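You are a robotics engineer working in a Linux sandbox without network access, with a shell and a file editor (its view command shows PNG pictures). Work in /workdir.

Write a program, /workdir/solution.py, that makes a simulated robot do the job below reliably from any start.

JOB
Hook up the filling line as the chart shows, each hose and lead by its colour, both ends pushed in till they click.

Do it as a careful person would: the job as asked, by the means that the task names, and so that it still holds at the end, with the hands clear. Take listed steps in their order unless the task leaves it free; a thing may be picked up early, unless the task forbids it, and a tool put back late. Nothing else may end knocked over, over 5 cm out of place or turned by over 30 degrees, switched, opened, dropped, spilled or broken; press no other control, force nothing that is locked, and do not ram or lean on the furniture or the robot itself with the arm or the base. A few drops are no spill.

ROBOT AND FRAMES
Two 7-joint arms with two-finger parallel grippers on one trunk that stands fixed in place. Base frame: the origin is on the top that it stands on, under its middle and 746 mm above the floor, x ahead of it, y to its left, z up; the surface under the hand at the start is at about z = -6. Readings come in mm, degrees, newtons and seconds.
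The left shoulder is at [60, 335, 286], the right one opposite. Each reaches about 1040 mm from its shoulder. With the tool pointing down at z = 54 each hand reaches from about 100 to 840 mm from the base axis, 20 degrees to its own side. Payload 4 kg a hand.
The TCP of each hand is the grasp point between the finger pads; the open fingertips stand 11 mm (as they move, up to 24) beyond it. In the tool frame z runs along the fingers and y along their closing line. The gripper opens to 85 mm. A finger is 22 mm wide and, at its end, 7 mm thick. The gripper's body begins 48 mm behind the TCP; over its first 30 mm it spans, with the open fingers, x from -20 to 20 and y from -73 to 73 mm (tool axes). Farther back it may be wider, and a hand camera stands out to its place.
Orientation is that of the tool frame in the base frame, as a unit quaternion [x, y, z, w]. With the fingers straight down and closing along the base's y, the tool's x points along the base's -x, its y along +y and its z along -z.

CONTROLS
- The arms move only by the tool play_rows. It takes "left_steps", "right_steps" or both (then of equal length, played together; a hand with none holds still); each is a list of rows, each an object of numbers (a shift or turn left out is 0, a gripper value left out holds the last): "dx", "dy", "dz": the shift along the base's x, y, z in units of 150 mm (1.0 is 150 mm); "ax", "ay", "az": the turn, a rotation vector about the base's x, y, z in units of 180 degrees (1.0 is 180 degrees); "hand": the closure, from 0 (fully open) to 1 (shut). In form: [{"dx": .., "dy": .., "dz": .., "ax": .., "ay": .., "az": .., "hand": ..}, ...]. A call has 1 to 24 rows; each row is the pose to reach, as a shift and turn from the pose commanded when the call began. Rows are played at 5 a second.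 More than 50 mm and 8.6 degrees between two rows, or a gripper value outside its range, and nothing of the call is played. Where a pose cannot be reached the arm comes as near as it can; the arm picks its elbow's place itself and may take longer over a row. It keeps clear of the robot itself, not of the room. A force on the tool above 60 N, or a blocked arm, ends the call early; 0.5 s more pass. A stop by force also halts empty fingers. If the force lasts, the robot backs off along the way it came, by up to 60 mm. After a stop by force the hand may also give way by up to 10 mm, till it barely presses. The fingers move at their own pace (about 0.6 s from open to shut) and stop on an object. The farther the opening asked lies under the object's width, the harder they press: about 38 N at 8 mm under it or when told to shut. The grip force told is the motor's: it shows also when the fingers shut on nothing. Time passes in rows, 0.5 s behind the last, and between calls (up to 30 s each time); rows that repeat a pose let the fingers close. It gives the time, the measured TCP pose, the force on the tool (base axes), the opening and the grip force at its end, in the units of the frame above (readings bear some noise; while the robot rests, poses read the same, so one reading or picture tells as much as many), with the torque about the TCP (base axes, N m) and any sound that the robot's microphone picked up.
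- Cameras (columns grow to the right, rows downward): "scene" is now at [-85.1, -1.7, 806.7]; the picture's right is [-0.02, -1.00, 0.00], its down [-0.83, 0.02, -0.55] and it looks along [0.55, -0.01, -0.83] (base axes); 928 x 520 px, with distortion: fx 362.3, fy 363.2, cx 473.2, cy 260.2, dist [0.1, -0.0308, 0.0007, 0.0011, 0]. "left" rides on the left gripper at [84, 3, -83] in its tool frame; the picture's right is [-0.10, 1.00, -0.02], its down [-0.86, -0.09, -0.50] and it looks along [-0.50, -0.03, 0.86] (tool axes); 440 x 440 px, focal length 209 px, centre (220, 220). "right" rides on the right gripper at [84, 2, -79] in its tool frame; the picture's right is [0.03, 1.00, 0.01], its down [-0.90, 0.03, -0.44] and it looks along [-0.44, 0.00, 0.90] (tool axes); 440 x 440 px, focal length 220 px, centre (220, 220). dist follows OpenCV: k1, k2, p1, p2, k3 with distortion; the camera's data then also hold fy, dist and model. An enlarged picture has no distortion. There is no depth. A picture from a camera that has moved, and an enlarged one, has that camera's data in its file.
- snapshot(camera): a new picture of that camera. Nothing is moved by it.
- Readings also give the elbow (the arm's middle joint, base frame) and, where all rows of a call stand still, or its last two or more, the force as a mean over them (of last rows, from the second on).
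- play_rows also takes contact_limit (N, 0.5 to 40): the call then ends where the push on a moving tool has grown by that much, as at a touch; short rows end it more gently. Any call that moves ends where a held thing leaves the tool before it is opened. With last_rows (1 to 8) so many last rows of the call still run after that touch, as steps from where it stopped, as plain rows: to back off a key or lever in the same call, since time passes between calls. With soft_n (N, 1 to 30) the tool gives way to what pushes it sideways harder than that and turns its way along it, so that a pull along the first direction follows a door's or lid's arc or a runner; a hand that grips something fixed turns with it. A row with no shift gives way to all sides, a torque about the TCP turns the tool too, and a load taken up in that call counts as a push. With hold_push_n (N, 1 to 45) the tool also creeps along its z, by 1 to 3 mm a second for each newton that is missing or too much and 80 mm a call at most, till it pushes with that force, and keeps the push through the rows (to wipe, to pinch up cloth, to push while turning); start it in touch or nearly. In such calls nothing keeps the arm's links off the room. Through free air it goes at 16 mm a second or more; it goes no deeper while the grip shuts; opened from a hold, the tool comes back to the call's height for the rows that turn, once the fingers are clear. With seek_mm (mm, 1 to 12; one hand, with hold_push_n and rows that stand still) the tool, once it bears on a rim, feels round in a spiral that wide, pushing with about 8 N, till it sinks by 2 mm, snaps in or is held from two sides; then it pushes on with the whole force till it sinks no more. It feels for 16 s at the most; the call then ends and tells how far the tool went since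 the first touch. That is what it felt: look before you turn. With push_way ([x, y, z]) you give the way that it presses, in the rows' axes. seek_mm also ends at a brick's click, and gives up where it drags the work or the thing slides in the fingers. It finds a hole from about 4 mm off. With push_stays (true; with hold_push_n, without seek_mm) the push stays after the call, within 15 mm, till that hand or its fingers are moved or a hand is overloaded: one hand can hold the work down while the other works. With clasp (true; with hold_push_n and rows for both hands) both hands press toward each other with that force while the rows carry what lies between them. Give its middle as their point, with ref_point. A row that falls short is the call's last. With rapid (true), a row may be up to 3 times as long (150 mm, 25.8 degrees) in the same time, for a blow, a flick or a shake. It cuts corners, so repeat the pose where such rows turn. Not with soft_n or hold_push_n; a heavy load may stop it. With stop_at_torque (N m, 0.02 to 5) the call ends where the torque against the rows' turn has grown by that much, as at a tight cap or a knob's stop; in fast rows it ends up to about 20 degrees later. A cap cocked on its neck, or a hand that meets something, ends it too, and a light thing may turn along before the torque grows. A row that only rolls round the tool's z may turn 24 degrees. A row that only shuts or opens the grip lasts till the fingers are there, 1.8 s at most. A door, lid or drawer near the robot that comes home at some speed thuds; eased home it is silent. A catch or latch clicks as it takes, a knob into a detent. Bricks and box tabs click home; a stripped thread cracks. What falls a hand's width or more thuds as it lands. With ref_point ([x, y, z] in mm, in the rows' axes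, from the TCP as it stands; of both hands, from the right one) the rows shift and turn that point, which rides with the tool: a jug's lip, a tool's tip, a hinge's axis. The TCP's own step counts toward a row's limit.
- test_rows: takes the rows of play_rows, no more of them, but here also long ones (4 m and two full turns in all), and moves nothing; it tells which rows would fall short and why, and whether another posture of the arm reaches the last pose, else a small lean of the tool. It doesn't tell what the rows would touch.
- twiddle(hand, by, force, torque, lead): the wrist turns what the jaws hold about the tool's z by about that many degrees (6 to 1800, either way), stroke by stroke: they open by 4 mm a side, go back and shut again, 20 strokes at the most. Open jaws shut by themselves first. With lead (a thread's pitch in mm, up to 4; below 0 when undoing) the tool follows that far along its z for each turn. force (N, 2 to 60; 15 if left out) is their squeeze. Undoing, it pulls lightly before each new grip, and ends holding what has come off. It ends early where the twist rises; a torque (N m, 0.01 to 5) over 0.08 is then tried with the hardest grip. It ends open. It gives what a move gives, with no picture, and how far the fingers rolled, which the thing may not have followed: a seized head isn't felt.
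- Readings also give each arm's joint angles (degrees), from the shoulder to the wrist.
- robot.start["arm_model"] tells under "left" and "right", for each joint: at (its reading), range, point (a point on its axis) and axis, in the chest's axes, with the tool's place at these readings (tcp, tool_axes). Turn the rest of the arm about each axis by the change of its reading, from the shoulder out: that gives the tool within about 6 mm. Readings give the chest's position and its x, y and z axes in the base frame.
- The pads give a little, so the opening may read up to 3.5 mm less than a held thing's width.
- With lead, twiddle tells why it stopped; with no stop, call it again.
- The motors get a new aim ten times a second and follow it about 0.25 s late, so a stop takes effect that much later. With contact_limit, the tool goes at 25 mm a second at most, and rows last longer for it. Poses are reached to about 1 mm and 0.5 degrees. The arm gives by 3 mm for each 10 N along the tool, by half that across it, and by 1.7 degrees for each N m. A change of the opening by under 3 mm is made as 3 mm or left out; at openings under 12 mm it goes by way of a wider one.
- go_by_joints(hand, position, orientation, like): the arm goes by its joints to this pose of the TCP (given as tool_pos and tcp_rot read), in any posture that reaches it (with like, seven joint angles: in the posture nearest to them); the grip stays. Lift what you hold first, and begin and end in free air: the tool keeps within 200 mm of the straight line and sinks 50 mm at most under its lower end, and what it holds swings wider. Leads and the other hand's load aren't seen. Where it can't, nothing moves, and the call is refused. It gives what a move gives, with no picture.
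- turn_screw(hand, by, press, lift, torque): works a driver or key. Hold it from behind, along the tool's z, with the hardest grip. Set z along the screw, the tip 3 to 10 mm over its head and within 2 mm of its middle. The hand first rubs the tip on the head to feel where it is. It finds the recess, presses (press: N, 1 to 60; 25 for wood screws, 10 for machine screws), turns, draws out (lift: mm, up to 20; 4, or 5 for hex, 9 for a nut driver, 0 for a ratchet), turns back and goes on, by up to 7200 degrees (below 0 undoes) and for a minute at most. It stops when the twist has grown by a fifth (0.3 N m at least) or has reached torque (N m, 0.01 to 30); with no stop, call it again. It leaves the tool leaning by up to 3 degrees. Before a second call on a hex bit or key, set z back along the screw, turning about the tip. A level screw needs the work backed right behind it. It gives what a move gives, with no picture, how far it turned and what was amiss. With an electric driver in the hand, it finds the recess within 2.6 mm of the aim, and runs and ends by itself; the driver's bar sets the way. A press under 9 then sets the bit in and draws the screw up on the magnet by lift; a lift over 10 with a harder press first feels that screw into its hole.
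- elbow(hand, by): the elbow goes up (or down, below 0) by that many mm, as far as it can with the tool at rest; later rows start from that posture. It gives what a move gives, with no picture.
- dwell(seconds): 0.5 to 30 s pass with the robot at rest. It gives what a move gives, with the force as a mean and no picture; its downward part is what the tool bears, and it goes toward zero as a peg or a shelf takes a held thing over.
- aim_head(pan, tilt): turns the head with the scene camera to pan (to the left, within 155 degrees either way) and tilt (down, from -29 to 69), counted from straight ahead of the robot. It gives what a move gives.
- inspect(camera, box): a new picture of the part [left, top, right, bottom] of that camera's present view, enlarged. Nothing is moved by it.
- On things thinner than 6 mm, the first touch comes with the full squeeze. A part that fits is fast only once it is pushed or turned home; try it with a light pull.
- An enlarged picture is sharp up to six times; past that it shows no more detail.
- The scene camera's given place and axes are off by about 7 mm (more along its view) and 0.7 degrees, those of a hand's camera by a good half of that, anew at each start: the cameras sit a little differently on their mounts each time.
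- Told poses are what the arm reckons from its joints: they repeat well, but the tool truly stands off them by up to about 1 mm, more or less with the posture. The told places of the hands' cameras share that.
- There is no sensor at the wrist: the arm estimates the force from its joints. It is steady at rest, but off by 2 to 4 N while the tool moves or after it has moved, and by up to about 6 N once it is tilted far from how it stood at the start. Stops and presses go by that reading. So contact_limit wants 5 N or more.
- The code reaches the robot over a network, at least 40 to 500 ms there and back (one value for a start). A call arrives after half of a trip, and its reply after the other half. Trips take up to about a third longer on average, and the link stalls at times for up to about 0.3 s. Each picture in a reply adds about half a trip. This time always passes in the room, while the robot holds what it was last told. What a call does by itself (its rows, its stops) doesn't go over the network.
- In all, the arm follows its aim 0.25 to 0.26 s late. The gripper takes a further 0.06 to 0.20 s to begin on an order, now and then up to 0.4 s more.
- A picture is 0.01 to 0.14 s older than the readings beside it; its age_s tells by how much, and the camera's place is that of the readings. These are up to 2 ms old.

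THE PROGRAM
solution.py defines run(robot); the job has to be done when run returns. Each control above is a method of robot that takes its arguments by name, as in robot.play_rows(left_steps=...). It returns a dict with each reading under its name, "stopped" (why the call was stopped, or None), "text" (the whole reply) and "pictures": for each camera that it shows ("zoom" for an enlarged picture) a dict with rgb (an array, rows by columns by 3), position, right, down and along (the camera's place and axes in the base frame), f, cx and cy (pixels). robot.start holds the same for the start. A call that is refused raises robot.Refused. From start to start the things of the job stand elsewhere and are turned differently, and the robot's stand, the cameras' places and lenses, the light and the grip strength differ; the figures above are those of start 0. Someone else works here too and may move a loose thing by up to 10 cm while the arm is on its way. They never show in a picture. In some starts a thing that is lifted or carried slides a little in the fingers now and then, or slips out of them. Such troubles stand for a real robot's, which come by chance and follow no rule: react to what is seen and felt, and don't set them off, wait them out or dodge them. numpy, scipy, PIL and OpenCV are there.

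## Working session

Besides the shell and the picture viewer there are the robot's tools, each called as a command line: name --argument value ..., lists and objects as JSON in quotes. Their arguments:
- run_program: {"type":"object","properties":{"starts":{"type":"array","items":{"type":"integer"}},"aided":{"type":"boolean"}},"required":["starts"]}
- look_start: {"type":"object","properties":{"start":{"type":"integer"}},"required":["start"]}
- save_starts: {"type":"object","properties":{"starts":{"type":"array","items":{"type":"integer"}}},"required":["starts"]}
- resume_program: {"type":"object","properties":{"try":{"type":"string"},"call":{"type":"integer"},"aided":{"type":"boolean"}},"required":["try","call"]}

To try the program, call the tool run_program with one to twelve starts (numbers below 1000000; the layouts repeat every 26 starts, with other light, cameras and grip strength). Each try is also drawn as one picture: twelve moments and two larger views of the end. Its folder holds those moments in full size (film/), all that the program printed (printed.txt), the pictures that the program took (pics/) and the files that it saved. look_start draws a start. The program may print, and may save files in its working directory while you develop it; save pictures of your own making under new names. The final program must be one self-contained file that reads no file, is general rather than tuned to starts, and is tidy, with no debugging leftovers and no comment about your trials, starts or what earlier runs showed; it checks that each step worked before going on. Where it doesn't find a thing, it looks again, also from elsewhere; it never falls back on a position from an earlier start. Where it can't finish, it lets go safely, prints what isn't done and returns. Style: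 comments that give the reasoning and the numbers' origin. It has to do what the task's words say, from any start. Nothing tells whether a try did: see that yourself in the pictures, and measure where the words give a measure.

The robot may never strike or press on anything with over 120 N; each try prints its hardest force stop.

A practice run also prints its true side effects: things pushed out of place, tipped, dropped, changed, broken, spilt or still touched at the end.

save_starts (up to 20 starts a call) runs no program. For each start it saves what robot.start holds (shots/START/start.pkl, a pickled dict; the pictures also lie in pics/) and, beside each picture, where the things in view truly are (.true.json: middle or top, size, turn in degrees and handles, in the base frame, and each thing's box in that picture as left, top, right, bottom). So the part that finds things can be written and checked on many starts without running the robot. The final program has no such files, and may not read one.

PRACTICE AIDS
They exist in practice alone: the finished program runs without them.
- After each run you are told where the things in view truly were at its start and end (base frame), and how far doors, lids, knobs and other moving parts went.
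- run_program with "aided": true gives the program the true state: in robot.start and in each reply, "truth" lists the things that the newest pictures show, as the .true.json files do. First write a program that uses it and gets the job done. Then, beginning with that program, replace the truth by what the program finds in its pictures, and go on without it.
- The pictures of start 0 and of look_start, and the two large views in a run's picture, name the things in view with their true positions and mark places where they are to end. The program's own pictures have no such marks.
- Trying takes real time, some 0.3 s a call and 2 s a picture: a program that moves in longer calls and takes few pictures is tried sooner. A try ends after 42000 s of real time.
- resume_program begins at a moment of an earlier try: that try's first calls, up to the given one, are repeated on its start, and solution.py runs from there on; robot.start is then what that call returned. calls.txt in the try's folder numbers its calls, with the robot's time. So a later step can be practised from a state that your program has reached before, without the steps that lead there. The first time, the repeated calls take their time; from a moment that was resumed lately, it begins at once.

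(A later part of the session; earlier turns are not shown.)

```bash
cd /workdir && cat src/e_survey.py src/f_chart.py src/g_cords.py
```

```text
# --------------------------------------------------------------------- measuring the sockets

RING = 8.5  # each socket is a dark hole in a grey disc; this much of the disc's 10.5 mm is plain
FINGERS_DOWN = np.diag([-1.0, 1.0, -1.0])
TRAVEL_GAP = 34.0


def face_grid(line, left, right, top, bottom, cell, depth=0.0):
    y, z = np.meshgrid(np.arange(left, right, -cell), np.arange(top, bottom, -cell))
    return line.out(np.stack([np.full_like(y, depth), y, z], -1))


def socket_likeness(view, grid, cell, hole, ring=RING):
    """At each point of a grid on the devices' fronts, how well a socket fits there (up to 1)."""
    rgb, shown = view.sample(grid)
    half = int(ring / cell)
    radius = np.hypot(*np.mgrid[-half:half + 1, -half:half + 1]) * cell
    inside = (radius < ring).astype(np.float32)
    inside /= inside.sum()
    pattern = ramp(radius, hole - 0.4, hole + 0.4)
    pattern -= (pattern * inside).sum()
    pattern /= np.sqrt((pattern ** 2 * inside).sum())
    grey = rgb.mean(-1)
    spread = cv2.filter2D(grey ** 2, -1, inside) - cv2.filter2D(grey, -1, inside) ** 2
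    likeness = cv2.filter2D(grey, -1, (pattern * inside).astype(np.float32)) / np.sqrt(np.maximum(spread, 0) + 9)
    return likeness * shown


def find_socket(view, line, place, hole, reach, ring=RING):
    """Where the view shows the socket that is expected within reach of that place; None if it doesn't."""
    cell, span = 0.2, reach + ring + 1
    x, y, z = line.into(place)
    grid = face_grid(line, y + span, y - span, z + span, z - span, cell, x)
    likeness = socket_likeness(view, grid, cell, hole, ring) * (length(grid - place) < reach)
    if likeness.max() < 0.7:
        return None
    weight = np.maximum(likeness - (likeness.max() - 0.03), 0)
    found = (grid * weight[..., None]).sum((0, 1)) / weight.sum()
    return found if length(found - place) < reach - 0.5 else None


def match_row(view, line):
    """The line's frame to about 2 mm from a view of many sockets. They look alike, so the whole
    uneven pattern is matched at once. None if fewer than five fit."""
    cell, left, top = 0.8, 90.0, 115.0
    grid = face_grid(line, left, -760, top, -25, cell)
    near = {hole: cv2.blur(cv2.dilate(ramp(socket_likeness(view, grid, cell, hole), 0.55, 0.75), np.ones((7, 7))), (5, 5))
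            for hole in {s.hole for s in SOCKETS}}
    middle, eye = SOCKET_PLACES.mean(0), line.into(view.pose.pos)
    shifts = np.mgrid[-51:52:3, -44:45:2, -18:19:3].reshape(3, -1).T
    best = (0.0,)
    for heading in np.arange(-5, 5.1, 0.5):
        rot, score = spin("z", heading), 0.0
        for socket, place in zip(SOCKETS, SOCKET_PLACES):
            ray = rot @ (place - middle) + middle + shifts - eye
            seen = eye - ray * eye[0] / ray[:, :1]
            score = score + ndimage.map_coordinates(near[socket.hole], [(top - seen[:, 2]) / cell, (left - seen[:, 1]) / cell], order=1)
        if score.max() > best[0]:
            best = (score.max(), Pose(middle - rot @ middle + shifts[score.argmax()], rot))
    return line @ best[1] if best[0] > 4.5 else None


def viewing_pose(arm, target, heading, lean, distance):
    """The tool's pose from which its camera sees the target, a little clear of the fingertips
    (they begin 34 degrees off the tool's z)."""
    rot = spin("z", heading) @ spin("y", -lean) @ FINGERS_DOWN
    return Pose(target - rot @ (arm.mount.pos + distance * spin("y", -22.0)[:, 2]), rot)


class Survey:
    """All sightings of sockets. One fit to them gives the line's frame, each socket's place and
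    how each hand camera truly sits, which is told only to about 4 mm."""

    def __init__(self, rig):
        self.rig = rig
        self.views = []  # (hand's number, the camera's told pose)
        self.sightings = []  # (view's number, socket's number, x / z and y / z in the camera)
        self.offsets = np.zeros_like(SOCKET_PLACES)

    def socket(self, k):
        """The socket's frame: the middle of its mouth, x pointing in."""
        return self.rig.line @ Pose(SOCKET_PLACES[k] + self.offsets[k])

    def add(self, arm, view, reach):
        """Take in the sockets that a view shows and tell how many they are."""
        before = len(self.sightings)
        for k, socket in enumerate(SOCKETS):
            place = self.socket(k).pos
            slant = unit(place - view.pose.pos) @ self.rig.line.ahead
            corners = place + self.rig.line.rot[:, 1] * np.array([[-11.0], [11.0]]) + UP * np.array([[[-11.0]], [[11.0]]])
            if slant > 0.35 and view.sample(corners)[1].all():
                found = find_socket(view, self.rig.line, place, socket.hole, reach)
                if found is not None:
                    ray = view.pose.into(found)
                    self.sightings.append((len(self.views), k, *(ray[:2] / ray[2])))
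        if len(self.sightings) > before:
            self.views.append((HANDS.index(arm.name), view.told))
            self._fit()
        return len(self.sightings) - before

    def _fit(self):
        data = np.array(self.sightings)
        view, socket = data[:, :2].astype(int).T
        hand = np.array([self.views[v][0] for v in view])
        eyes, axes = (np.array([getattr(self.views[v][1], part) for v in view]) for part in ("pos", "rot"))

        def split(p):
            return Pose.aimed(p[:3], p[3]), p[4:16].reshape(2, 6), p[16:52].reshape(-1, 3), p[52:].reshape(-1, 3)

        def misfit(p):
            line, mounts, offsets, sags = split(p)
            c = np.einsum("ni,nij->nj", line.out(SOCKET_PLACES + offsets)[socket] - eyes - sags[view], axes)
            c = np.einsum("ni,nij->nj", c - mounts[hand, :3], turn(mounts[:, 3:])[hand])
            miss = (c[:, :2] / c[:, 2:] - data[:, 2:]) / 0.001  # half a pixel of an enlarged picture
            miss /= (1 + (miss / 3) ** 2) ** 0.375  # a false sighting counts for little
            # The other terms say how far each is expected to be off: the mounts by 2.5 mm (5 along
            # the view) and 0.25 degrees an axis, the sockets by 0.6 mm and the arm's own reckoning by 0.4 mm.
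            return np.r_[miss.ravel(), (mounts / (2.5, 2.5, 5, 0.25, 0.25, 0.25)).ravel(), offsets.ravel() / 0.6, sags.ravel() / 0.4]

        first = np.r_[self.rig.line.pos, self.rig.line.heading, np.zeros(48 + 3 * len(self.views))]
        self.rig.line, mounts, self.offsets, _ = split(least_squares(misfit, first).x)
        for name, mount in zip(HANDS, mounts):
            self.rig.arms[name].mount_error = Pose(mount[:3], turn(mount[3:]))

    def _look(self, arm, socket, heading, lean, distance, width=None):
        line = self.rig.line
        target = self.socket(socket).pos
        for less in (0, 10, 20):  # a steeper view where the arm can't reach the first
            if arm.go(viewing_pose(arm, target, line.heading + heading, lean - less, distance)):
                points = None if width is None else target + np.outer([-width, width], line.rot[:, 1])
                return self.rig.look(arm.name, points, 14)
        return None

    def measure(self, arm):
        """Look at the sockets with one hand: first at the whole row, then at its middle from several sides."""
        nearer = min((4, 7), key=lambda k: abs(length(self.socket(k).pos - arm.kin.shoulder) - 520))
        for socket, lean, distance in ((nearer, 30, 290), (5, 35, 330), (6, 20, 260), (3, 30, 290)):
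            view = self._look(arm, socket, 0, lean, distance)
            line = view and match_row(view, self.rig.line)
            if line is not None:
                self.rig.line = line
                if self.add(arm, view, 7) >= 4:
                    break
        else:
            raise Trouble(f"the {arm.name} hand does not find the sockets")
        side = 1 if arm.name == "left" else -1
        good = 0
        for heading, lean in ((0, 50), (-35 * side, 20), (0, 12), (45 * side, 25), (20 * side, 35), (-15 * side, 35)):
            view = self._look(arm, nearer, heading, lean, 200, 92)
            good += view is not None and self.add(arm, view, 9) >= 2
            if good == 4:
                break
        if good < 2:
            raise Trouble(f"the {arm.name} hand sees the sockets from too few sides")


# ------------------------------------------------------------------------------------ the chart

# The chart draws the sockets as a row of dots 14 mm wide, in their order, each in the colour of
# its cord. These are the dots' places as shares of the row, which is about 360 mm long.
DOTS = np.array([0, 0.111, 0.187, 0.285, 0.361, 0.437, 0.513, 0.590, 0.686, 0.762, 0.873, 1])
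CHART_CELL = 1.5


def chart_grid(line):
    """Points in the plane in which the chart roughly leans, behind the pump."""
    y, up = np.meshgrid(np.arange(20, -600, -CHART_CELL), np.arange(300, 20, -CHART_CELL))
    return line.out(np.stack([175 + 0.42 * up, y, 115 + 0.91 * up], -1))


def read_chart(view, line):
    """The numbers of the two sockets of each colour, from left to right; None if not readable."""
    rgb, shown = view.sample(chart_grid(line))
    paper = np.percentile(rgb[50:-30, 120:-120], 65, axis=(0, 1))
    inks = [name for name in COLOURS if name != "white"]
    shares = tints(rgb / paper)
    # Over 10 mm a dot is all of one colour, unlike a line or a letter, and it has paper round it.
    filled = np.stack([cv2.blur(shares[name] * shown, (7, 7)) for name in inks])
    on_paper = ramp(cv2.blur(filled.max(0), (25, 25)), 0.55, 0.42)
    dot = cv2.dilate(ramp(filled.max(0), 0.6, 1.0) * on_paper, np.ones((3, 3)))
    firsts = np.argwhere(cv2.dilate(dot, np.ones((3, 3))) > 0.3)
    best = (0.0, None)
    for span, slope, skew in itertools.product(range(320, 411, 4), np.arange(-0.14, 0.141, 0.01), (-0.08, -0.04, 0, 0.04, 0.08)):
        row = np.outer(DOTS + skew * DOTS * (1 - DOTS), [slope, 1]) * span / CHART_CELL
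        places = firsts[:, None] + np.round(row).astype(int)
        places = places[((places >= 0) & (places < dot.shape)).all((1, 2))]
        score = dot[places[..., 0], places[..., 1]].sum(1)
        if len(score) and score.max() > best[0]:
            best = (score.max(), places[score.argmax()])
    if best[0] < 6:
        return None
    names = []
    for r, c in best[1]:
        near = filled[:, max(r - 1, 0):r + 2, max(c - 1, 0):c + 2].max((1, 2))
        names.append(inks[near.argmax()] if near.max() > 0.55 else "white")
    wiring = {colour: [k for k, name in enumerate(names) if name == colour] for colour in COLOURS}
    fits = all(len(pair) == 2 and all(SOCKETS[k].hole == SHAPES[colour].pin + 0.5 for k in pair)
               for colour, pair in wiring.items())
    return wiring if fits else None


# ------------------------------------------------------------------- finding cords and plugs

# A plug's frame: origin in the middle of its body's front, x along its nose or pin. Its parts, as
# measured in pictures: the radii of body, pin and cord, and the lengths of pin and cord.
Shape = namedtuple("Shape", "body pin cord nose reach")
SHAPES = {"red": Shape(8, 4, 3.5, 12, 195), "yellow": Shape(8, 4, 3.5, 12, 190),
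          "blue": Shape(8, 4, 3.5, 12, 310), "green": Shape(8, 4, 3.5, 12, 310),
          "white": Shape(7, 1.75, 2, 14, 340), "black": Shape(7, 2.75, 2, 9.5, 340)}
BODY, TAIL = 29.0, 36.0  # from the body's front to its back, and to where the cord begins
KNEE = np.array([-TAIL - 20, 0, 0])  # a cord runs straight for about 20 mm before it bends

Sighting = namedtuple("Sighting", "colour pose score path under")


class BenchMap:
    """Views laid flat on the bench in front of the devices, with each colour's share in each cell."""

    CELL, FAR, LEFT, RIGHT = 1.25, -540.0, 320.0, -980.0

    def __init__(self, rig, views, slack=2.0):
        """The views share one camera place, which may be off by slack."""
        line = self.line = rig.line
        eye = line.into(views[0].pose.pos)
        x, y = np.meshgrid(np.arange(self.FAR, 10, self.CELL), np.arange(self.RIGHT, self.LEFT, self.CELL), indexing="ij")
        grid = np.stack([x, y, np.full_like(x, 7.0)], -1)
        coarse = grid[::2, ::2]
        screened = np.min([rig.room_distance(line.out(coarse + (eye - coarse) * (z - 7) / (eye[2] - 7)))
                           for z in (0, 7, SOCKET_HEIGHT, 78)], 0) < slack
        on_bench = cv2.resize(screened.astype(np.uint8), x.shape[::-1]) == 0
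        self.shown, self.ratio = np.zeros(x.shape, bool), np.ones(grid.shape, np.float32)
        for view in views:
            rgb, shown = view.sample(line.out(grid))
            shown &= on_bench
            if shown.any():
                self.ratio[shown] = (rgb / self._bare(rgb, shown))[shown]
                self.shown |= shown
        self.share = {name: share.astype(np.float32) for name, share in tints(self.ratio).items()}
        self.cords = {name: ndimage.binary_opening(share > 0.7, np.ones((2, 2))) for name, share in self.share.items()}
        # Within 7 mm of a cord its shadow is as dark as the black lead; only the lead runs on from there.
        shaded = ndimage.distance_transform_edt(~np.any([self.cords[name] for name in COLOURS[:5]], 0)) < 7 / self.CELL
        self.cords["black"] = ndimage.binary_dilation(self.cords["black"] & ~shaded, iterations=7, mask=self.cords["black"])

    @staticmethod
    def _bare(rgb, shown):
        """The bare bench's colour at each cell, with its soft shadows: a median over 55 mm."""
        nearest = ndimage.distance_transform_edt(~shown[::3, ::3], return_distances=False, return_indices=True)
        # What isn't shown is filled by mirroring, so that a cord along its rim doesn't spread.
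        mirrored = np.clip(2 * nearest - np.indices(nearest.shape[1:]), 0, np.array(nearest.shape[1:])[:, None, None] - 1)
        small = rgb[::3, ::3][tuple(nearest)][tuple(mirrored)]
        bare = cv2.medianBlur(small.astype(np.uint8), 15).astype(np.float32)
        return np.maximum(cv2.resize(cv2.blur(bare, (5, 5)), rgb.shape[1::-1]), 8.0)

    def _at(self, layer, xy, outside=0.0):
        cells = (np.asarray(xy)[..., :2] - (self.FAR, self.RIGHT)) / self.CELL
        return ndimage.map_coordinates(layer, np.moveaxis(cells, -1, 0), output=float, order=1, cval=outside)

    def others(self, colour):
        return np.max([share for name, share in self.share.items() if name != colour], axis=0)

    def shows(self, points):
        return (self._at(self.shown, self.line.into(points)) > 0.9).all()

    def clutter(self, colour, pose, back, front, near, far):
        """The area (mm2) that cords cover in two strips, one on each side of a plug's x. The plug's
        own colour counts only behind its body."""
        across = np.arange(near, far)
        spots = lattice(np.eye(3)[:2], np.arange(back, front), np.r_[across, -across])
        local = self.line.into(pose.out(spots))
        return sum((self._at(cord, local) * (name != colour or spots[:, 0] < -TAIL)).sum() for name, cord in self.cords.items())

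    def plugs(self, colour):
        """The plugs of that colour, the surest first. A plug is a patch of the body's size that
        has its cord behind it and nothing of its colour beside or ahead of it."""
        shape = SHAPES[colour]
        gloss = cv2.getStructuringElement(cv2.MORPH_ELLIPSE, (7, 7))  # a bright streak runs along the body
        share = cv2.morphologyEx(self.share[colour], cv2.MORPH_CLOSE, gloss)
        thick = cv2.blur(share, (9, 9))
        cells = np.argwhere((thick > 0.55) & (thick > cv2.dilate(thick, np.ones((9, 9))) - 0.15))
        if not len(cells):
            return []
        middles = cells[::len(cells) // 4000 + 1] * self.CELL + (self.FAR, self.RIGHT)
        headings = np.arange(0, 360, 6.0)

        def probe(layer, along, across, outside=0.0):
            spots = np.stack(np.meshgrid(along, across, indexing="ij"), -1) @ spin("z", -headings)[:, None, :2, :2]
            return self._at(layer, middles[:, None, None, None] + spots, outside)

        cord = np.maximum(cv2.dilate(share, np.ones((7, 7))), 0.4 * ~self.shown)
        sides = np.array([-1, 1])
        score = (probe(share, np.linspace(-11, 13, 7), 0.65 * shape.body * sides).min(-1).mean(-1)
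                 - 0.6 * probe(share, (-12, -4, 4, 12), (shape.body + 4) * sides).mean((-1, -2))
                 - 0.3 * probe(share, (-22, -26), 7 * sides).mean((-1, -2))
                 - 0.6 * probe(share, (18, 22, 26, 32), (-4, 0, 4)).max(-1).mean(-1)
                 - 0.4 * (1 - probe(cord, (-30, -37, -44), [0], 0.4).mean((-1, -2))))
        found = []
        while score.max() > 0.45 and len(found) < 4:
            k, h = np.unravel_index(score.argmax(), score.shape)
            local = Pose.aimed([*middles[k], shape.body], headings[h]) @ Pose([BODY / 2, 0, 0])
            path, under, firm = self._trace(colour, local)
            if firm:
                found.append(Sighting(colour, self.line @ local, score[k, h], self.line.out(path), under))
            score[length(middles - middles[k]) < 15] = 0
        return found

    def _trace(self, colour, plug):
        """Follow the cord from a plug by a beam search. Gives its path, the colours that lie over
        it, and whether it begins as a cord should."""
        step, share, shape = 5.0, self.share[colour], SHAPES[colour]
        gain = cv2.blur(np.maximum(cv2.dilate(share, np.ones((2, 2))), 0.45 * np.maximum(self.others(colour), ~self.shown)), (2, 2), anchor=(0, 0)) - 0.5
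        paths, headings, totals = plug.out([[[-TAIL, 0, 0]]])[..., :2], np.array([plug.heading + 180]), np.zeros((1, 1))
        bends = np.arange(-36, 37, 9.0)
        for _ in range(int(shape.reach / step) - 3):
            heading = (headings[:, None] + bends).ravel()
            came = np.repeat(np.arange(len(paths)), len(bends))
            point = paths[came, -1] + step * spin("z", heading)[:, :2, 0]
            total = totals[came, -1] + self._at(gain, point, -0.05) - np.tile((bends / 60) ** 2, len(paths))
            order = np.argsort(-total)
            _, unlike = np.unique(np.round(np.c_[point / 2, heading / 15])[order], axis=0, return_index=True)
            keep = order[np.sort(unlike)[:60]]
            paths, headings = np.concatenate([paths[came[keep]], point[keep, None]], 1), heading[keep]
            totals = np.c_[totals[came[keep]], total[keep]]
        path = paths[0, :max(totals[0].argmax(), 1) + 1]
        fine = np.concatenate([np.linspace(a, b, 5, endpoint=False) for a, b in zip(path, path[1:])])
        broken = self._at(cv2.dilate(share, np.ones((2, 2))), fine) < 0.6
        broken[:6] = False  # the ferrule
        under = {name for name in COLOURS if name != colour and (broken & (self._at(self.share[name], fine) > 0.5)).any()}
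        return np.c_[path, np.full(len(path), shape.cord)], under, totals[0, 12] > -0.7
```

```bash
cd /workdir && cat src/h_fit.py src/i_move.py src/j_plug.py
```

```text
# ----------------------------------------------------------------- measuring a plug from close by

def lathe(colour):
    """A plug's profile from its cord to its tip: (x, radius, number of the paint from there on)."""
    s = SHAPES[colour]
    hose = s.cord > 3  # its coupler has a white ferrule and a black seal; a lead has a boot
    seal = [(5.3, s.pin, 2), (6.55, s.pin, 1)] if hose else []
    return np.array([(-TAIL - 1, s.cord, 0), (-TAIL, s.cord, hose), (-TAIL, s.cord + 0.4, hose), (-BODY, 4.85, 0),
                     (-BODY, 0.75 * s.body, 0), (3 - BODY, s.body, 0), (-1, s.body, 0), (0, s.body - 1, 0), (0, s.pin, 1),
                     *seal, (s.nose - 2.8, s.pin, 1), (s.nose, 0.55 * s.pin, 1), (s.nose, 0, 1)], float)


def outline(colour, plug, eye):
    """Points on the edges that a plug shows to an eye, and the edges' directions there."""
    x, r, paint = lathe(colour).T
    e = plug.into(eye)
    frame = plug @ Pose(np.zeros(3), spin("x", np.degrees(np.arctan2(e[2], e[1]))))  # its y toward the eye
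    e = frame.into(eye)
    dx, dr = np.diff(x), np.diff(r)
    # A band of the profile faces the eye where the cosine of the angle round the axis is over this.
    edge_on = (dx * r[:-1] + dr * (e[0] - x[:-1])) / np.maximum(dx * e[1], 1e-6)
    points, ways = [], []
    for k in range(len(dx)):
        if dx[k] > 1.9 and abs(edge_on[k]) < 1:
            for angle, share in itertools.product(np.arccos(edge_on[k]) * np.array([-1, 1]), np.arange(1, dx[k] - 0.7, 1.5) / dx[k]):
                out = np.array([0, np.cos(angle), np.sin(angle)])
                points.append([x[k] + share * dx[k], 0, 0] + (r[k] + share * dr[k]) * out)
                ways.append([dx[k], 0, 0] + dr[k] * out)
        for angle in np.linspace(0, 2 * np.pi, 2 * int(2 * r[k] + 2) if k else 0, endpoint=False):
            before, after = np.cos(angle) > edge_on[k - 1:k + 1]
            if before != after or before and paint[k - 1] != paint[k]:
                points.append([x[k], r[k] * np.cos(angle), r[k] * np.sin(angle)])
                ways.append([0, -np.sin(angle), np.cos(angle)])
    points, ways = np.array(points), unit(ways)
    sight = points[:, None] + unit(e - points)[:, None] * np.arange(0.4, 40, 0.5)[:, None]
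    free = (length(sight[..., 1:]) > np.interp(sight[..., 0], x, r, 0, 0) - 0.03).all(1)
    return frame.out(points[free]), ways[free] @ frame.rot.T


class Edges:
    """The colour edges of an enlarged picture, to which a plug's outline is fitted."""

    def __init__(self, view, line, near):
        self.view, self.line, self.scale = view, line, float(view.pixels_per_mm(near))
        # Dividing by the brightness round it makes an edge as strong in shadow as in light.
        light = view.rgb.astype(np.float32) + 10
        self.level = cv2.GaussianBlur(light.mean(-1), (0, 0), 2.5)
        image = 2 * light - light.mean(-1, keepdims=True)  # hue counts double, as shading has none
        self.slopes = {}
        for name, blur in (("coarse", max(0.45 * self.scale, 1.0)), ("fine", 1.2)):
            smooth = cv2.GaussianBlur(image, (0, 0), blur)
            self.slopes[name] = [cv2.Sobel(smooth, -1, *axis, scale=np.hypot(blur, 1) / 8) for axis in ((1, 0), (0, 1))]

    def contour(self, colour, plug):
        """The outline's points that aren't hidden by a finger or in a socket, with their normals."""
        points, ways = outline(colour, plug, self.view.pose.pos)
        keep = self.view.sample(points[None])[1][0] & (distance_to_line(self.line.into(points)) > 0.3)
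        along = unit(self.view.project(points + 0.1 * ways) - self.view.project(points))
        return points[keep], (along[:, ::-1] * (1, -1))[keep]

    def strength(self, kind, uv, normals):
        """The change of colour along the normals at these pixels, and the brightness there."""
        uv = np.clip(uv, -10, 1e4).astype(np.float32)
        across = sum(cv2.remap(slope, uv, None, cv2.INTER_LINEAR) * normals[:, k, None] for k, slope in enumerate(self.slopes[kind]))
        return length(across), cv2.remap(self.level, uv, None, cv2.INTER_LINEAR, borderValue=1e6)

    def scan(self, colour, plugs, shifts):
        """The best of these poses, each tried with all these shifts."""
        best = (-1.0, plugs[0])
        for plug in plugs:
            points, normals = self.contour(colour, plug)
            if len(points) > 10:
                strength = np.divide(*self.strength("coarse", self.view.project(points + shifts[:, None]), normals))
                score = (strength / (strength + 0.25)).mean(1)
                if score.max() > best[0]:
                    best = (score.max(), plug.shifted(shifts[score.argmax()]))
        return best[1]

    def matches(self, colour, plug, reach):
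        """For each point of the outline: its normal, the pixel of the edge near it and that edge's weight."""
        points, normals = self.contour(colour, plug)
        if not len(points):
            return points, normals, normals, np.zeros(0)
        offsets = np.linspace(-1, 1, 41) * max(reach * self.scale, 2.5)
        uv = self.view.project(points) + offsets[:, None, None] * normals
        change, level = self.strength("fine", uv, normals)
        peaks = (change / level)[1:-1] * (change[1:-1] >= np.maximum(change[:-2], change[2:]))
        best = (peaks / (peaks + 0.25) * (1 - 0.5 * (offsets[1:-1, None] / offsets[-1]) ** 2)).argmax(0)
        each = np.arange(len(points))
        return points, normals, uv[best + 1, each], ramp(peaks[best, each], 0.04, 0.15)


def nudged(plug, by):
    """A plug shifted along its own axes and turned about its middle, up and then to the left."""
    return plug @ Pose.aimed(np.subtract(by[:3], [BODY / 2, 0, 0]), by[4], by[3]) @ Pose([BODY / 2, 0, 0])


def fit_plug(colour, edges, plug, expected, doubt):
    """Draw a plug's pose onto the edges. What they leave open stays as expected, within the doubt
    (three shifts, two turns). Gives the pose and the share of its outline that lies on an edge."""
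    middle = np.array([-BODY / 2, 0, 0])
    for reach in (1.5, 1.0, 0.7, 0.5):
        points, normals, uv, weights = edges.matches(colour, plug, reach)
        own = plug.into(points)

        def gaps(pose):
            return ((edges.view.project(pose.out(own)) - uv) * normals).sum(1) / edges.scale

        def misfit(by):
            pose = nudged(plug, by)
            miss = gaps(pose) * weights / 0.25
            off = np.r_[expected.into(pose.out(middle)) - middle, np.degrees(pose.ahead @ expected.rot)[:0:-1]]
            return np.r_[miss / (1 + 2 * miss ** 2) ** 0.35, off / doubt]  # a false edge counts for little

        plug = nudged(plug, least_squares(misfit, np.zeros(5), max_nfev=10).x)
    return plug, (weights * (abs(gaps(plug)) < 0.4)).sum() / max(len(weights), 20)


def enlarged(arm, colour, plug, margin):
    ends = plug.out([(-TAIL, 0, 0), (SHAPES[colour].nose, 0, 0)])
    return Edges(arm.rig.look(arm.name, ends, margin), arm.rig.line, plug.pos)


def measure_lying(arm, colour, rough):
    """The pose of a loose plug from the hand's camera; None if no plug lies about there."""
    edges = enlarged(arm, colour, rough, 14)
    rest = arm.rig.bench + SHAPES[colour].body
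    sight = edges.view.pose.pos - rough.pos
    sight /= sight[2]
    flat = Pose.aimed(rough.pos + (rest - rough.pos[2]) * sight, rough.heading)
    # Most plugs lie flat, but one may be propped on a cord or hang from its own.
    for heights, rises in (([rough.pos[2] - rest], [rough.rise]), ((0, 7, 15, 25, 36), (-36, -24, -12, 0, 12, 24))):
        turned = [nudged(flat, [0, 0, 0, rise, swing]) for rise in rises for swing in range(-16, 17, 4)]
        shifts = lattice([*flat.rot.T[:2], sight], np.linspace(-8, 8, 21), np.linspace(-5, 5, 13), heights)
        plug, support = fit_plug(colour, edges, edges.scan(colour, turned, shifts), flat, (30, 30, 12, 15, 30))
        print("  lying", colour, P(plug), round(plug.pos[2] - rest, 1), round(support, 2))  #dev
        if support > 0.6:
            if plug.out([-BODY / 2, 0, 0])[2] < rest + 5 and abs(plug.rise) < 6:
                # The bench's height is known better than the plug's size in the picture tells it.
                plug = fit_plug(colour, edges, plug, flat, (30, 30, 0.1, 0.5, 30))[0]
            return plug
    return None


def measure_held(edges, colour, expected):
    """The pose of the plug in the fingers, where it may have slid or tipped; None if it isn't seen."""
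    slides = np.arange(-10, 10.1, 0.5)
    for sinks, tips, doubt in (([0], [0], (3, 1, 0.6, 0.8, 0.5)), (range(-8, 7, 2), range(-40, 41, 4), (6, 1, 3, 12, 0.5))):
        shifts = lattice(expected.rot.T, slides, np.linspace(-1.5, 1.5, 5), sinks)
        first = edges.scan(colour, [nudged(expected, [0, 0, 0, tip, 0]) for tip in tips], shifts)
        plug, support = fit_plug(colour, edges, first, expected, doubt)
        print("  held", P(expected.inverse() @ plug), round(support, 2))  #dev
        if support > 0.6:
            return plug
    return plug if support > 0.35 else None


def measure_standout(arm, colour, socket):
    """How far the body of the plug in a socket stands off the device; None if no plug is seen there."""
    edges = enlarged(arm, colour, socket @ Pose([-5, 0, 0]), 9)
    shifts = lattice(socket.rot.T[:2], np.arange(-SHAPES[colour].nose, 2.1, 0.4), np.linspace(-2, 2, 9))
    plug, support = fit_plug(colour, edges, edges.scan(colour, [socket @ Pose([-0.5, 0, 0])], shifts), socket, (10, 1, 0.2, 1, 2))
    print("  standout", P(socket.inverse() @ plug), round(support, 2))  #dev
    return -socket.into(plug.pos)[0] if support > 0.4 else None


# ------------------------------------------------------------------- planning grasps and carries

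FINGER = 7.0  # a fingertip's thickness
CARRY_HEIGHT = 75.0  # of a carried plug: the fingertips then pass 15 mm over those in their sockets
BARE = 12.0  # so many mm2 of clutter are only blur
USUAL_PUSH, HARDEST_PUSH = 34.0, 47.0  # most plugs click at under 30 N; no push fit takes over 45
HOVER, LOOK = 28.0, 110.0  # heights over the grasp for the last and the first look at a plug


class Hold(namedtuple("Hold", "handle radius grip opening slide way")):
    """A way to take and move something. handle: its frame; grip: the tool in that frame; slide: how
    far ahead of the grasp the fingers come down; way: the handle's later poses."""

    @property
    def grasp(self):
        return self.handle @ self.grip

    @property
    def tools(self):
        return [pose @ self.grip for pose in self.way]

    def over(self, height):
        """The tool that high over where it comes down, drawn up in the plane of its pads."""
        across = self.grasp.rot[:, 1]
        return self.grasp.shifted(self.slide * unit(self.handle.ahead * (1, 1, 0)) + height * unit(UP - across * across[2]))


Move = namedtuple("Move", "cost arm posture hold")


def grip_frame(radius, lean, roll, opening):
    """The tool in a plug's frame. It leans back, so that its body clears the devices and its camera
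    looks over the plug at the socket. The fingers stay 5 mm behind the front and 1 mm over the bench."""
    rot = spin("x", roll) @ spin("y", -lean) @ FINGERS_DOWN
    lean, tilt = np.radians([lean, abs(roll)])
    depth = (radius - min(1.0, radius / 5) - (opening / 2 + FINGER) * np.sin(tilt)) / np.cos(tilt)
    tips = spin("x", roll) @ [-5 - PAD_HALF * np.cos(lean), 0, PAD_HALF * np.sin(lean) - depth]
    return Pose(tips - rot[:, 2] * fingertip(2 * radius), rot)


def cheapest_move(arms, choices, push=None):
    """The best of the choices (penalty, hold) that an arm can do, or None."""
    best, barred = None, set()
    for penalty, hold in sorted(choices, key=lambda choice: choice[0]):
        if best is not None and penalty + 3 > best.cost:
            break
        for arm in arms:
            if (arm, hold[:5]) in barred or not all(len(arm.options(tool, hold.opening)[0]) for tool in (hold.grasp, hold.over(0))):
                barred.add((arm, hold[:5]))
            elif len(arm.options(hold.tools[-1], hold.opening)[0]):
                plan = arm.plan([hold.over(LOOK), hold.over(HOVER), hold.grasp] + hold.tools, hold.opening, push=push)
                if plan and (best is None or plan[0] / 3 + penalty < best.cost):
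                    best = Move(plan[0] / 3 + penalty, arm, plan[1][0], hold)
    return best


def carry_way(line, plug, k, swing, detour, roll):
    """A plug's poses from the bench into socket k: up, across to a place that far before the socket
    while it turns by swing, then forward and down. It turns about its cord, so as not to pull on it."""
    start = line.inverse() @ plug
    way = [Pose([*start.pos[:2], CARRY_HEIGHT], start.rot)]
    first, last = start.out(KNEE), KNEE + (-detour, SOCKETS[k].y, 0)
    for s in np.linspace(0, 1, int(max(length(last - first) / 70, abs(swing) / 25)) + 2):
        knee = Pose.aimed(last + (first - last) * (1 - s) ** 1.5, s * swing - swing, (1 - s) * start.rise, s * roll)
        x, y, _ = knee.out(-KNEE)
        way.append(Pose([min(x, -detour), y, CARRY_HEIGHT], knee.rot))
    way += [Pose.aimed(SOCKET_PLACES[k] + (x, 0, z), 0, 0, roll) for x, z in ((-34, CARRY_HEIGHT - SOCKET_HEIGHT), (-34, 0), (0, 0))]
    return [line @ pose for pose in way]


def landings(bench, colour, handle, radius, bold):
    """Where the fingers can come down on the bare bench, as (penalty, opening, slide). If a cord lies
    beside the handle, they come down ahead of it or behind it and shove the cord off as they slide
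    to their place. With bold, the least cluttered place will do where none is bare."""
    def clutter(opening, slide):
        return bench.clutter(colour, handle, slide - 29, slide - 2, radius + 1.5, opening / 2 + FINGER + 1.5)

    wide, narrow = 2 * radius + 12, 2 * radius + 6
    if clutter(narrow, 0) < BARE:
        return [(penalty, opening, 0) for penalty, opening in enumerate((wide, narrow)) if clutter(opening, 0) < BARE]
    areas = {slide: clutter(narrow, slide) for slide in range(-42, 61, 6)}
    nearest = [min((slide for slide in areas if slide * way > 0 and areas[slide] < BARE), key=abs, default=None) for way in (1, -1)]
    found = [(2 + abs(slide) / 12, narrow, slide + 2 * np.sign(slide)) for slide in nearest if slide is not None]
    if bold:
        found.append((12, narrow, min(areas, key=lambda slide: areas[slide] + abs(slide))))
    return found


def plan_hookup(rig, colour, plug, places, k, swing, anchor):
    """How to take a plug and bring it to socket k. places: its landings; anchor: where its cord is fast, if it is."""
    radius, choices = SHAPES[colour].body, []
    for roll, end_roll, (rank, detour) in itertools.product((0, -8, 8), (0, -15, 15, -30, 30), enumerate((120, 70, 180))):
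        way = carry_way(rig.line, plug, k, swing, detour, end_roll - roll)
        spans = [0 if anchor is None else length(pose.out(KNEE) - anchor) for pose in way]
        if max(spans[2:]) < max(0.92 * SHAPES[colour].reach - 40, spans[0] - 4) and spans[1] < max(SHAPES[colour].reach - 40, spans[0] + 3):
            for (penalty, opening, slide), lean in itertools.product(places, (10, 20, 30)):
                if not roll or opening == places[-1][1]:
                    penalty += (lean - 10) / 5 + abs(roll) / 2 + abs(end_roll) / 7 + 1.5 * rank
                    choices.append((penalty, Hold(plug, radius, grip_frame(radius, lean, roll, opening), opening, slide, way)))
    return cheapest_move(rig.arms.values(), choices, USUAL_PUSH * rig.line.ahead)


def awkwardness(bench, colour, plug):
    """How bad a place is for a loose plug: near the devices or other cords, or hard to reach."""
    x, y, _ = bench.line.into(plug.pos)
    to_feet = min(np.hypot(plug.pos[0] - 60, plug.pos[1] - foot) for foot in (-335, 0, 335))
    return (10 * ramp(-x, 110, 30) + 5 * ramp(bench.clutter(colour, plug, -50, 20, 0, 35), 0, 300)
            + 10 * ramp(to_feet, 210, 90) + 10 * ramp(length(plug.pos[:2]), 720, 920) + 100 * (x < -430 or not -900 < y < 230))


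def plan_tow(rig, bench, seen, swing, anchor, rng):
    """How to draw a plug that can't be taken as it lies to a better place: by its body, with the
    hand at any slant, or else by its cord. With rng, the choice differs from the last time's."""
    colour, plug, shape = seen.colour, seen.pose, SHAPES[seen.colour]
    middle = plug @ Pose([-16, 0, 0])
    spots = [(0, middle, shape.body, (0, -10, 10, -17, 17, -24, 24))]
    spots += [(5 * n + 20, Pose.aimed(seen.path[n], bearing(seen.path[n - 3] - seen.path[n + 3])), shape.cord, [0])
              for n in (4, 8, 13, 20, 28) if n + 3 < len(seen.path)]
    first = 0 if rng is None else rng.integers(len(spots))
    for slack, spot, radius, rolls in spots[first:] + spots[:first]:
        goals = []
        for heading, distance in itertools.product(range(0, 360, 30), (60, 100, 150)):
            shift = distance * spin("z", heading)[:, 0]
            span, new_span = (0, 0) if anchor is None else length([spot.pos - anchor, spot.pos + shift - anchor])
            # A plug goes along with the first 60 mm of its cord, and trails after a farther part.
            trail = middle.pos - spot.pos - shift * (slack > 60)
            if new_span < shape.reach - slack - 15 and (slack <= 60 or length(trail) > slack + 45):
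                twist = 0 if slack else np.clip(swing, -30, 30)
                ends = Pose.aimed(spot.pos + shift + unit(trail) * slack, bearing(trail) if slack else plug.heading + twist)
                springing = max(span - new_span, 0) / distance  # a cord that is bent toward its fast end springs back
                cost = awkwardness(bench, colour, ends @ Pose([16, 0, 0])) + distance / 100 + 3 * springing
                goals.append((cost + (0 if rng is None else rng.uniform(0, 4)), shift, twist))
        choices = []
        for facing in (0, 180):
            to_handle = Pose.aimed([0, 0, 0], facing) @ Pose([16, 0, 0])
            handle = spot @ to_handle
            places = [place for place in landings(bench, colour, handle, max(radius, 5), False) if not slack or place[2] == 0]
            for (penalty, opening, slide), lean, roll in itertools.product(places, (0, 20, 35), rolls):
                grip = grip_frame(radius, lean, roll, opening)
                for cost, shift, twist in sorted(goals, key=lambda goal: goal[0])[:5]:
                    way = [Pose.aimed(np.r_[(spot.pos + s * shift)[:2], rig.bench + radius + lift], spot.heading + s * twist) @ to_handle
                           for s, lift in ((0.15, 0 if roll else 18), (0.5, 18), (1, 18), (1, 1))]
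                    choices.append((penalty + cost + lean / 20 + abs(roll) * opening / 100, Hold(handle, radius, grip, opening, slide, way)))
        move = cheapest_move(rig.arms.values(), choices)
        if move:
            return move
    return None


# ------------------------------------------------------------------------ pushing a plug home

FLUSH = 1.3  # a plug that is home is seen within this of its device


def approach(arm, home, axis, distance):
    """Come along the axis to that distance from the tool's pose home. Friction in the joints leaves
    the tool up to 1 mm off its aim, by the way it moves, so the aim is mended while moving forward."""
    lack, twist = np.zeros(3), np.eye(3)
    for more in (9, 5, 2.5, 0):
        goal = home.shifted(-(distance + more) * axis)
        if not arm.glide(Pose(goal.pos + lack, twist @ goal.rot), limit=8):
            return False
        lack = lack + 0.8 * (goal.pos - arm.pose.pos)
        twist = turn(0.7 * turn_vector(goal.rot @ arm.pose.rot.T)) @ twist
    return True


def push(arm, home, axis, overrun, mouth=np.inf):
    """Push along the axis toward the tool's pose home, in short steps, till it clicks, the force is
    at its limit, the tool is past home by overrun or it is held up that far before home as the
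    socket's mouth is. Then take the force off. Gives whether it clicked and the greatest force."""
    rig = arm.rig
    heard, idle, hardest = len(rig.heard), arm.force, 0.0
    slack = Pose(arm.aim.pos - arm.pose.pos, arm.aim.rot @ arm.pose.rot.T)
    # The joints give under load, and so the aim has to lead off the axis for the push to be straight.
    jacobian = arm.kin.jacobian(arm.joints)
    give = (jacobian.T * JOINT_GIVE @ jacobian)[:, :3] * np.repeat([1000, np.degrees(1)], 3)[:, None]
    log = [(arm.aim.pos, arm.aim.rot, arm.pose.pos, arm.pose.rot, arm.force, arm._read("wrist_torque"), arm.joints)]; PUSHES.append((arm.name, home.pos, axis, log)); txt = []  #dev
    for _ in range(30):
        force, depth = idle - arm.force, (arm.pose.pos - home.pos) @ axis
        along = force @ axis
        hardest = max(hardest, along)
        txt.append("%.1f:%.0f" % (depth, along) + "!" * ("snap" in rig.heard[heard:]))  #dev
        if "snap" in rig.heard[heard:] or along > (HARDEST_PUSH if depth > -mouth else 13) or depth > overrun:
            break
        aside = force - along * axis
        aside *= ramp(length(aside), 1.5, 5)  # the reading is off by 2 to 4 N
        loaded = ramp(along, 1, 6)
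        step = 3 * ((1 - loaded) * np.r_[axis, 0, 0, 0] + loaded * give @ axis / (axis @ give[:3] @ axis)) - 0.5 * give @ aside
        twist = turn(step[3:] + 0.5 * turn_vector(home.rot @ arm.pose.rot.T))
        if not arm.glide(Pose(arm.aim.pos + step[:3], twist @ arm.aim.rot)):
            break
        log.append((arm.aim.pos, arm.aim.rot, arm.pose.pos, arm.pose.rot, arm.force, arm._read("wrist_torque"), arm.joints))  #dev
    print("  push cap %.0f" % arm.kin.strength(arm.joints, axis), ((log[0][2] - home.pos) @ rig.line.rot)[1:].round(1), " ".join(txt), ((arm.pose.pos - home.pos) @ rig.line.rot)[1:].round(1))  #dev
    arm.glide(Pose(arm.pose.pos + slack.pos, slack.rot @ arm.pose.rot), step=8)
    return "snap" in rig.heard[heard:], hardest


def lined_up(tool, plug, socket):
    """The tool's pose that puts the plug it holds home in the socket, turned as little as may be."""
    twist = Rot.align_vectors([socket.ahead], [plug.ahead])[0].as_matrix()
    return Pose(socket.pos + twist @ (tool.pos - plug.pos), twist @ tool.rot)


def insert(arm, colour, k, socket, held):
    """Put the plug, which is held before the socket, into it. held is the plug's pose in the
    tool's frame. Gives whether it clicked; if not, it is at least so far in that it stays."""
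    rig, shape, axis = arm.rig, SHAPES[colour], socket.ahead
    # The camera looks from behind and above, so a miss is most likely one in height.
    for aside, higher in ((0, 0), (0, 1.3), (0, -1.3), (0, 2.6), (0, -2.6), (1.3, 0), (-1.3, 0)):
        plug = arm.pose @ held
        view = rig.look(arm.name, [plug.out([-TAIL, 0, 0]), socket.pos], 10)
        plug = measure_held(Edges(view, rig.line, plug.pos), colour, plug)
        if plug is None or abs(arm.gap - 2 * shape.body) > 2.5:
            raise Trouble(f"the {colour} plug is no longer properly in the fingers")
        view.hidden[:] = 0  # the hole shows in the narrow slot between the fingers
        hole = find_socket(view, rig.line, socket.pos, SOCKETS[k].hole, 4, SOCKETS[k].hole + 2)
        print("  hole", None if hole is None else socket.into(hole))  #dev
        mouth = Pose(socket.pos if hole is None else hole, socket.rot) @ Pose([0, aside, higher + 0.4])
        home, held = lined_up(arm.pose, plug, mouth), arm.pose.inverse() @ plug
        if not arm.plan([home.shifted(-30 * axis), home.shifted(-4 * axis)], arm.gap, from_here=True):
            raise Trouble(f"the {colour} plug has turned too far in the fingers")
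        if not approach(arm, home, axis, shape.nose + 3):
            raise Trouble(f"something is in the way before {SOCKETS[k].label}")
        clicked, _ = push(arm, home, axis, 2.5, shape.nose - 0.8)
        if clicked:
            return True
        standout = measure_standout(arm, colour, mouth)
        if standout is not None and standout < shape.nose - 4:
            return False
        arm.glide(home.shifted(-34 * axis), step=5)
    raise Trouble(f"the {colour} plug does not go into {SOCKETS[k].label}")


def press_home(arm, colour, socket, grip):
    """Push a plug that sits part way in by its shoulder, where the fingers can't slide. They begin
    open, beside its neck. Gives whether it clicked or stood a push harder than the usual one."""
    home = socket @ Pose([5 - BODY - 0.5, 0, 0]) @ grip
    standout = measure_standout(arm, colour, socket)
    if standout is None:
        return False
    arm.settle(home.shifted(-(standout + 0.5) * socket.ahead), limit=8)
    arm.set_gap(0)
    clicked, force = push(arm, home, socket.ahead, 6)
    arm.set_gap(2 * SHAPES[colour].body + 10)
    return clicked or force > USUAL_PUSH - 4
```

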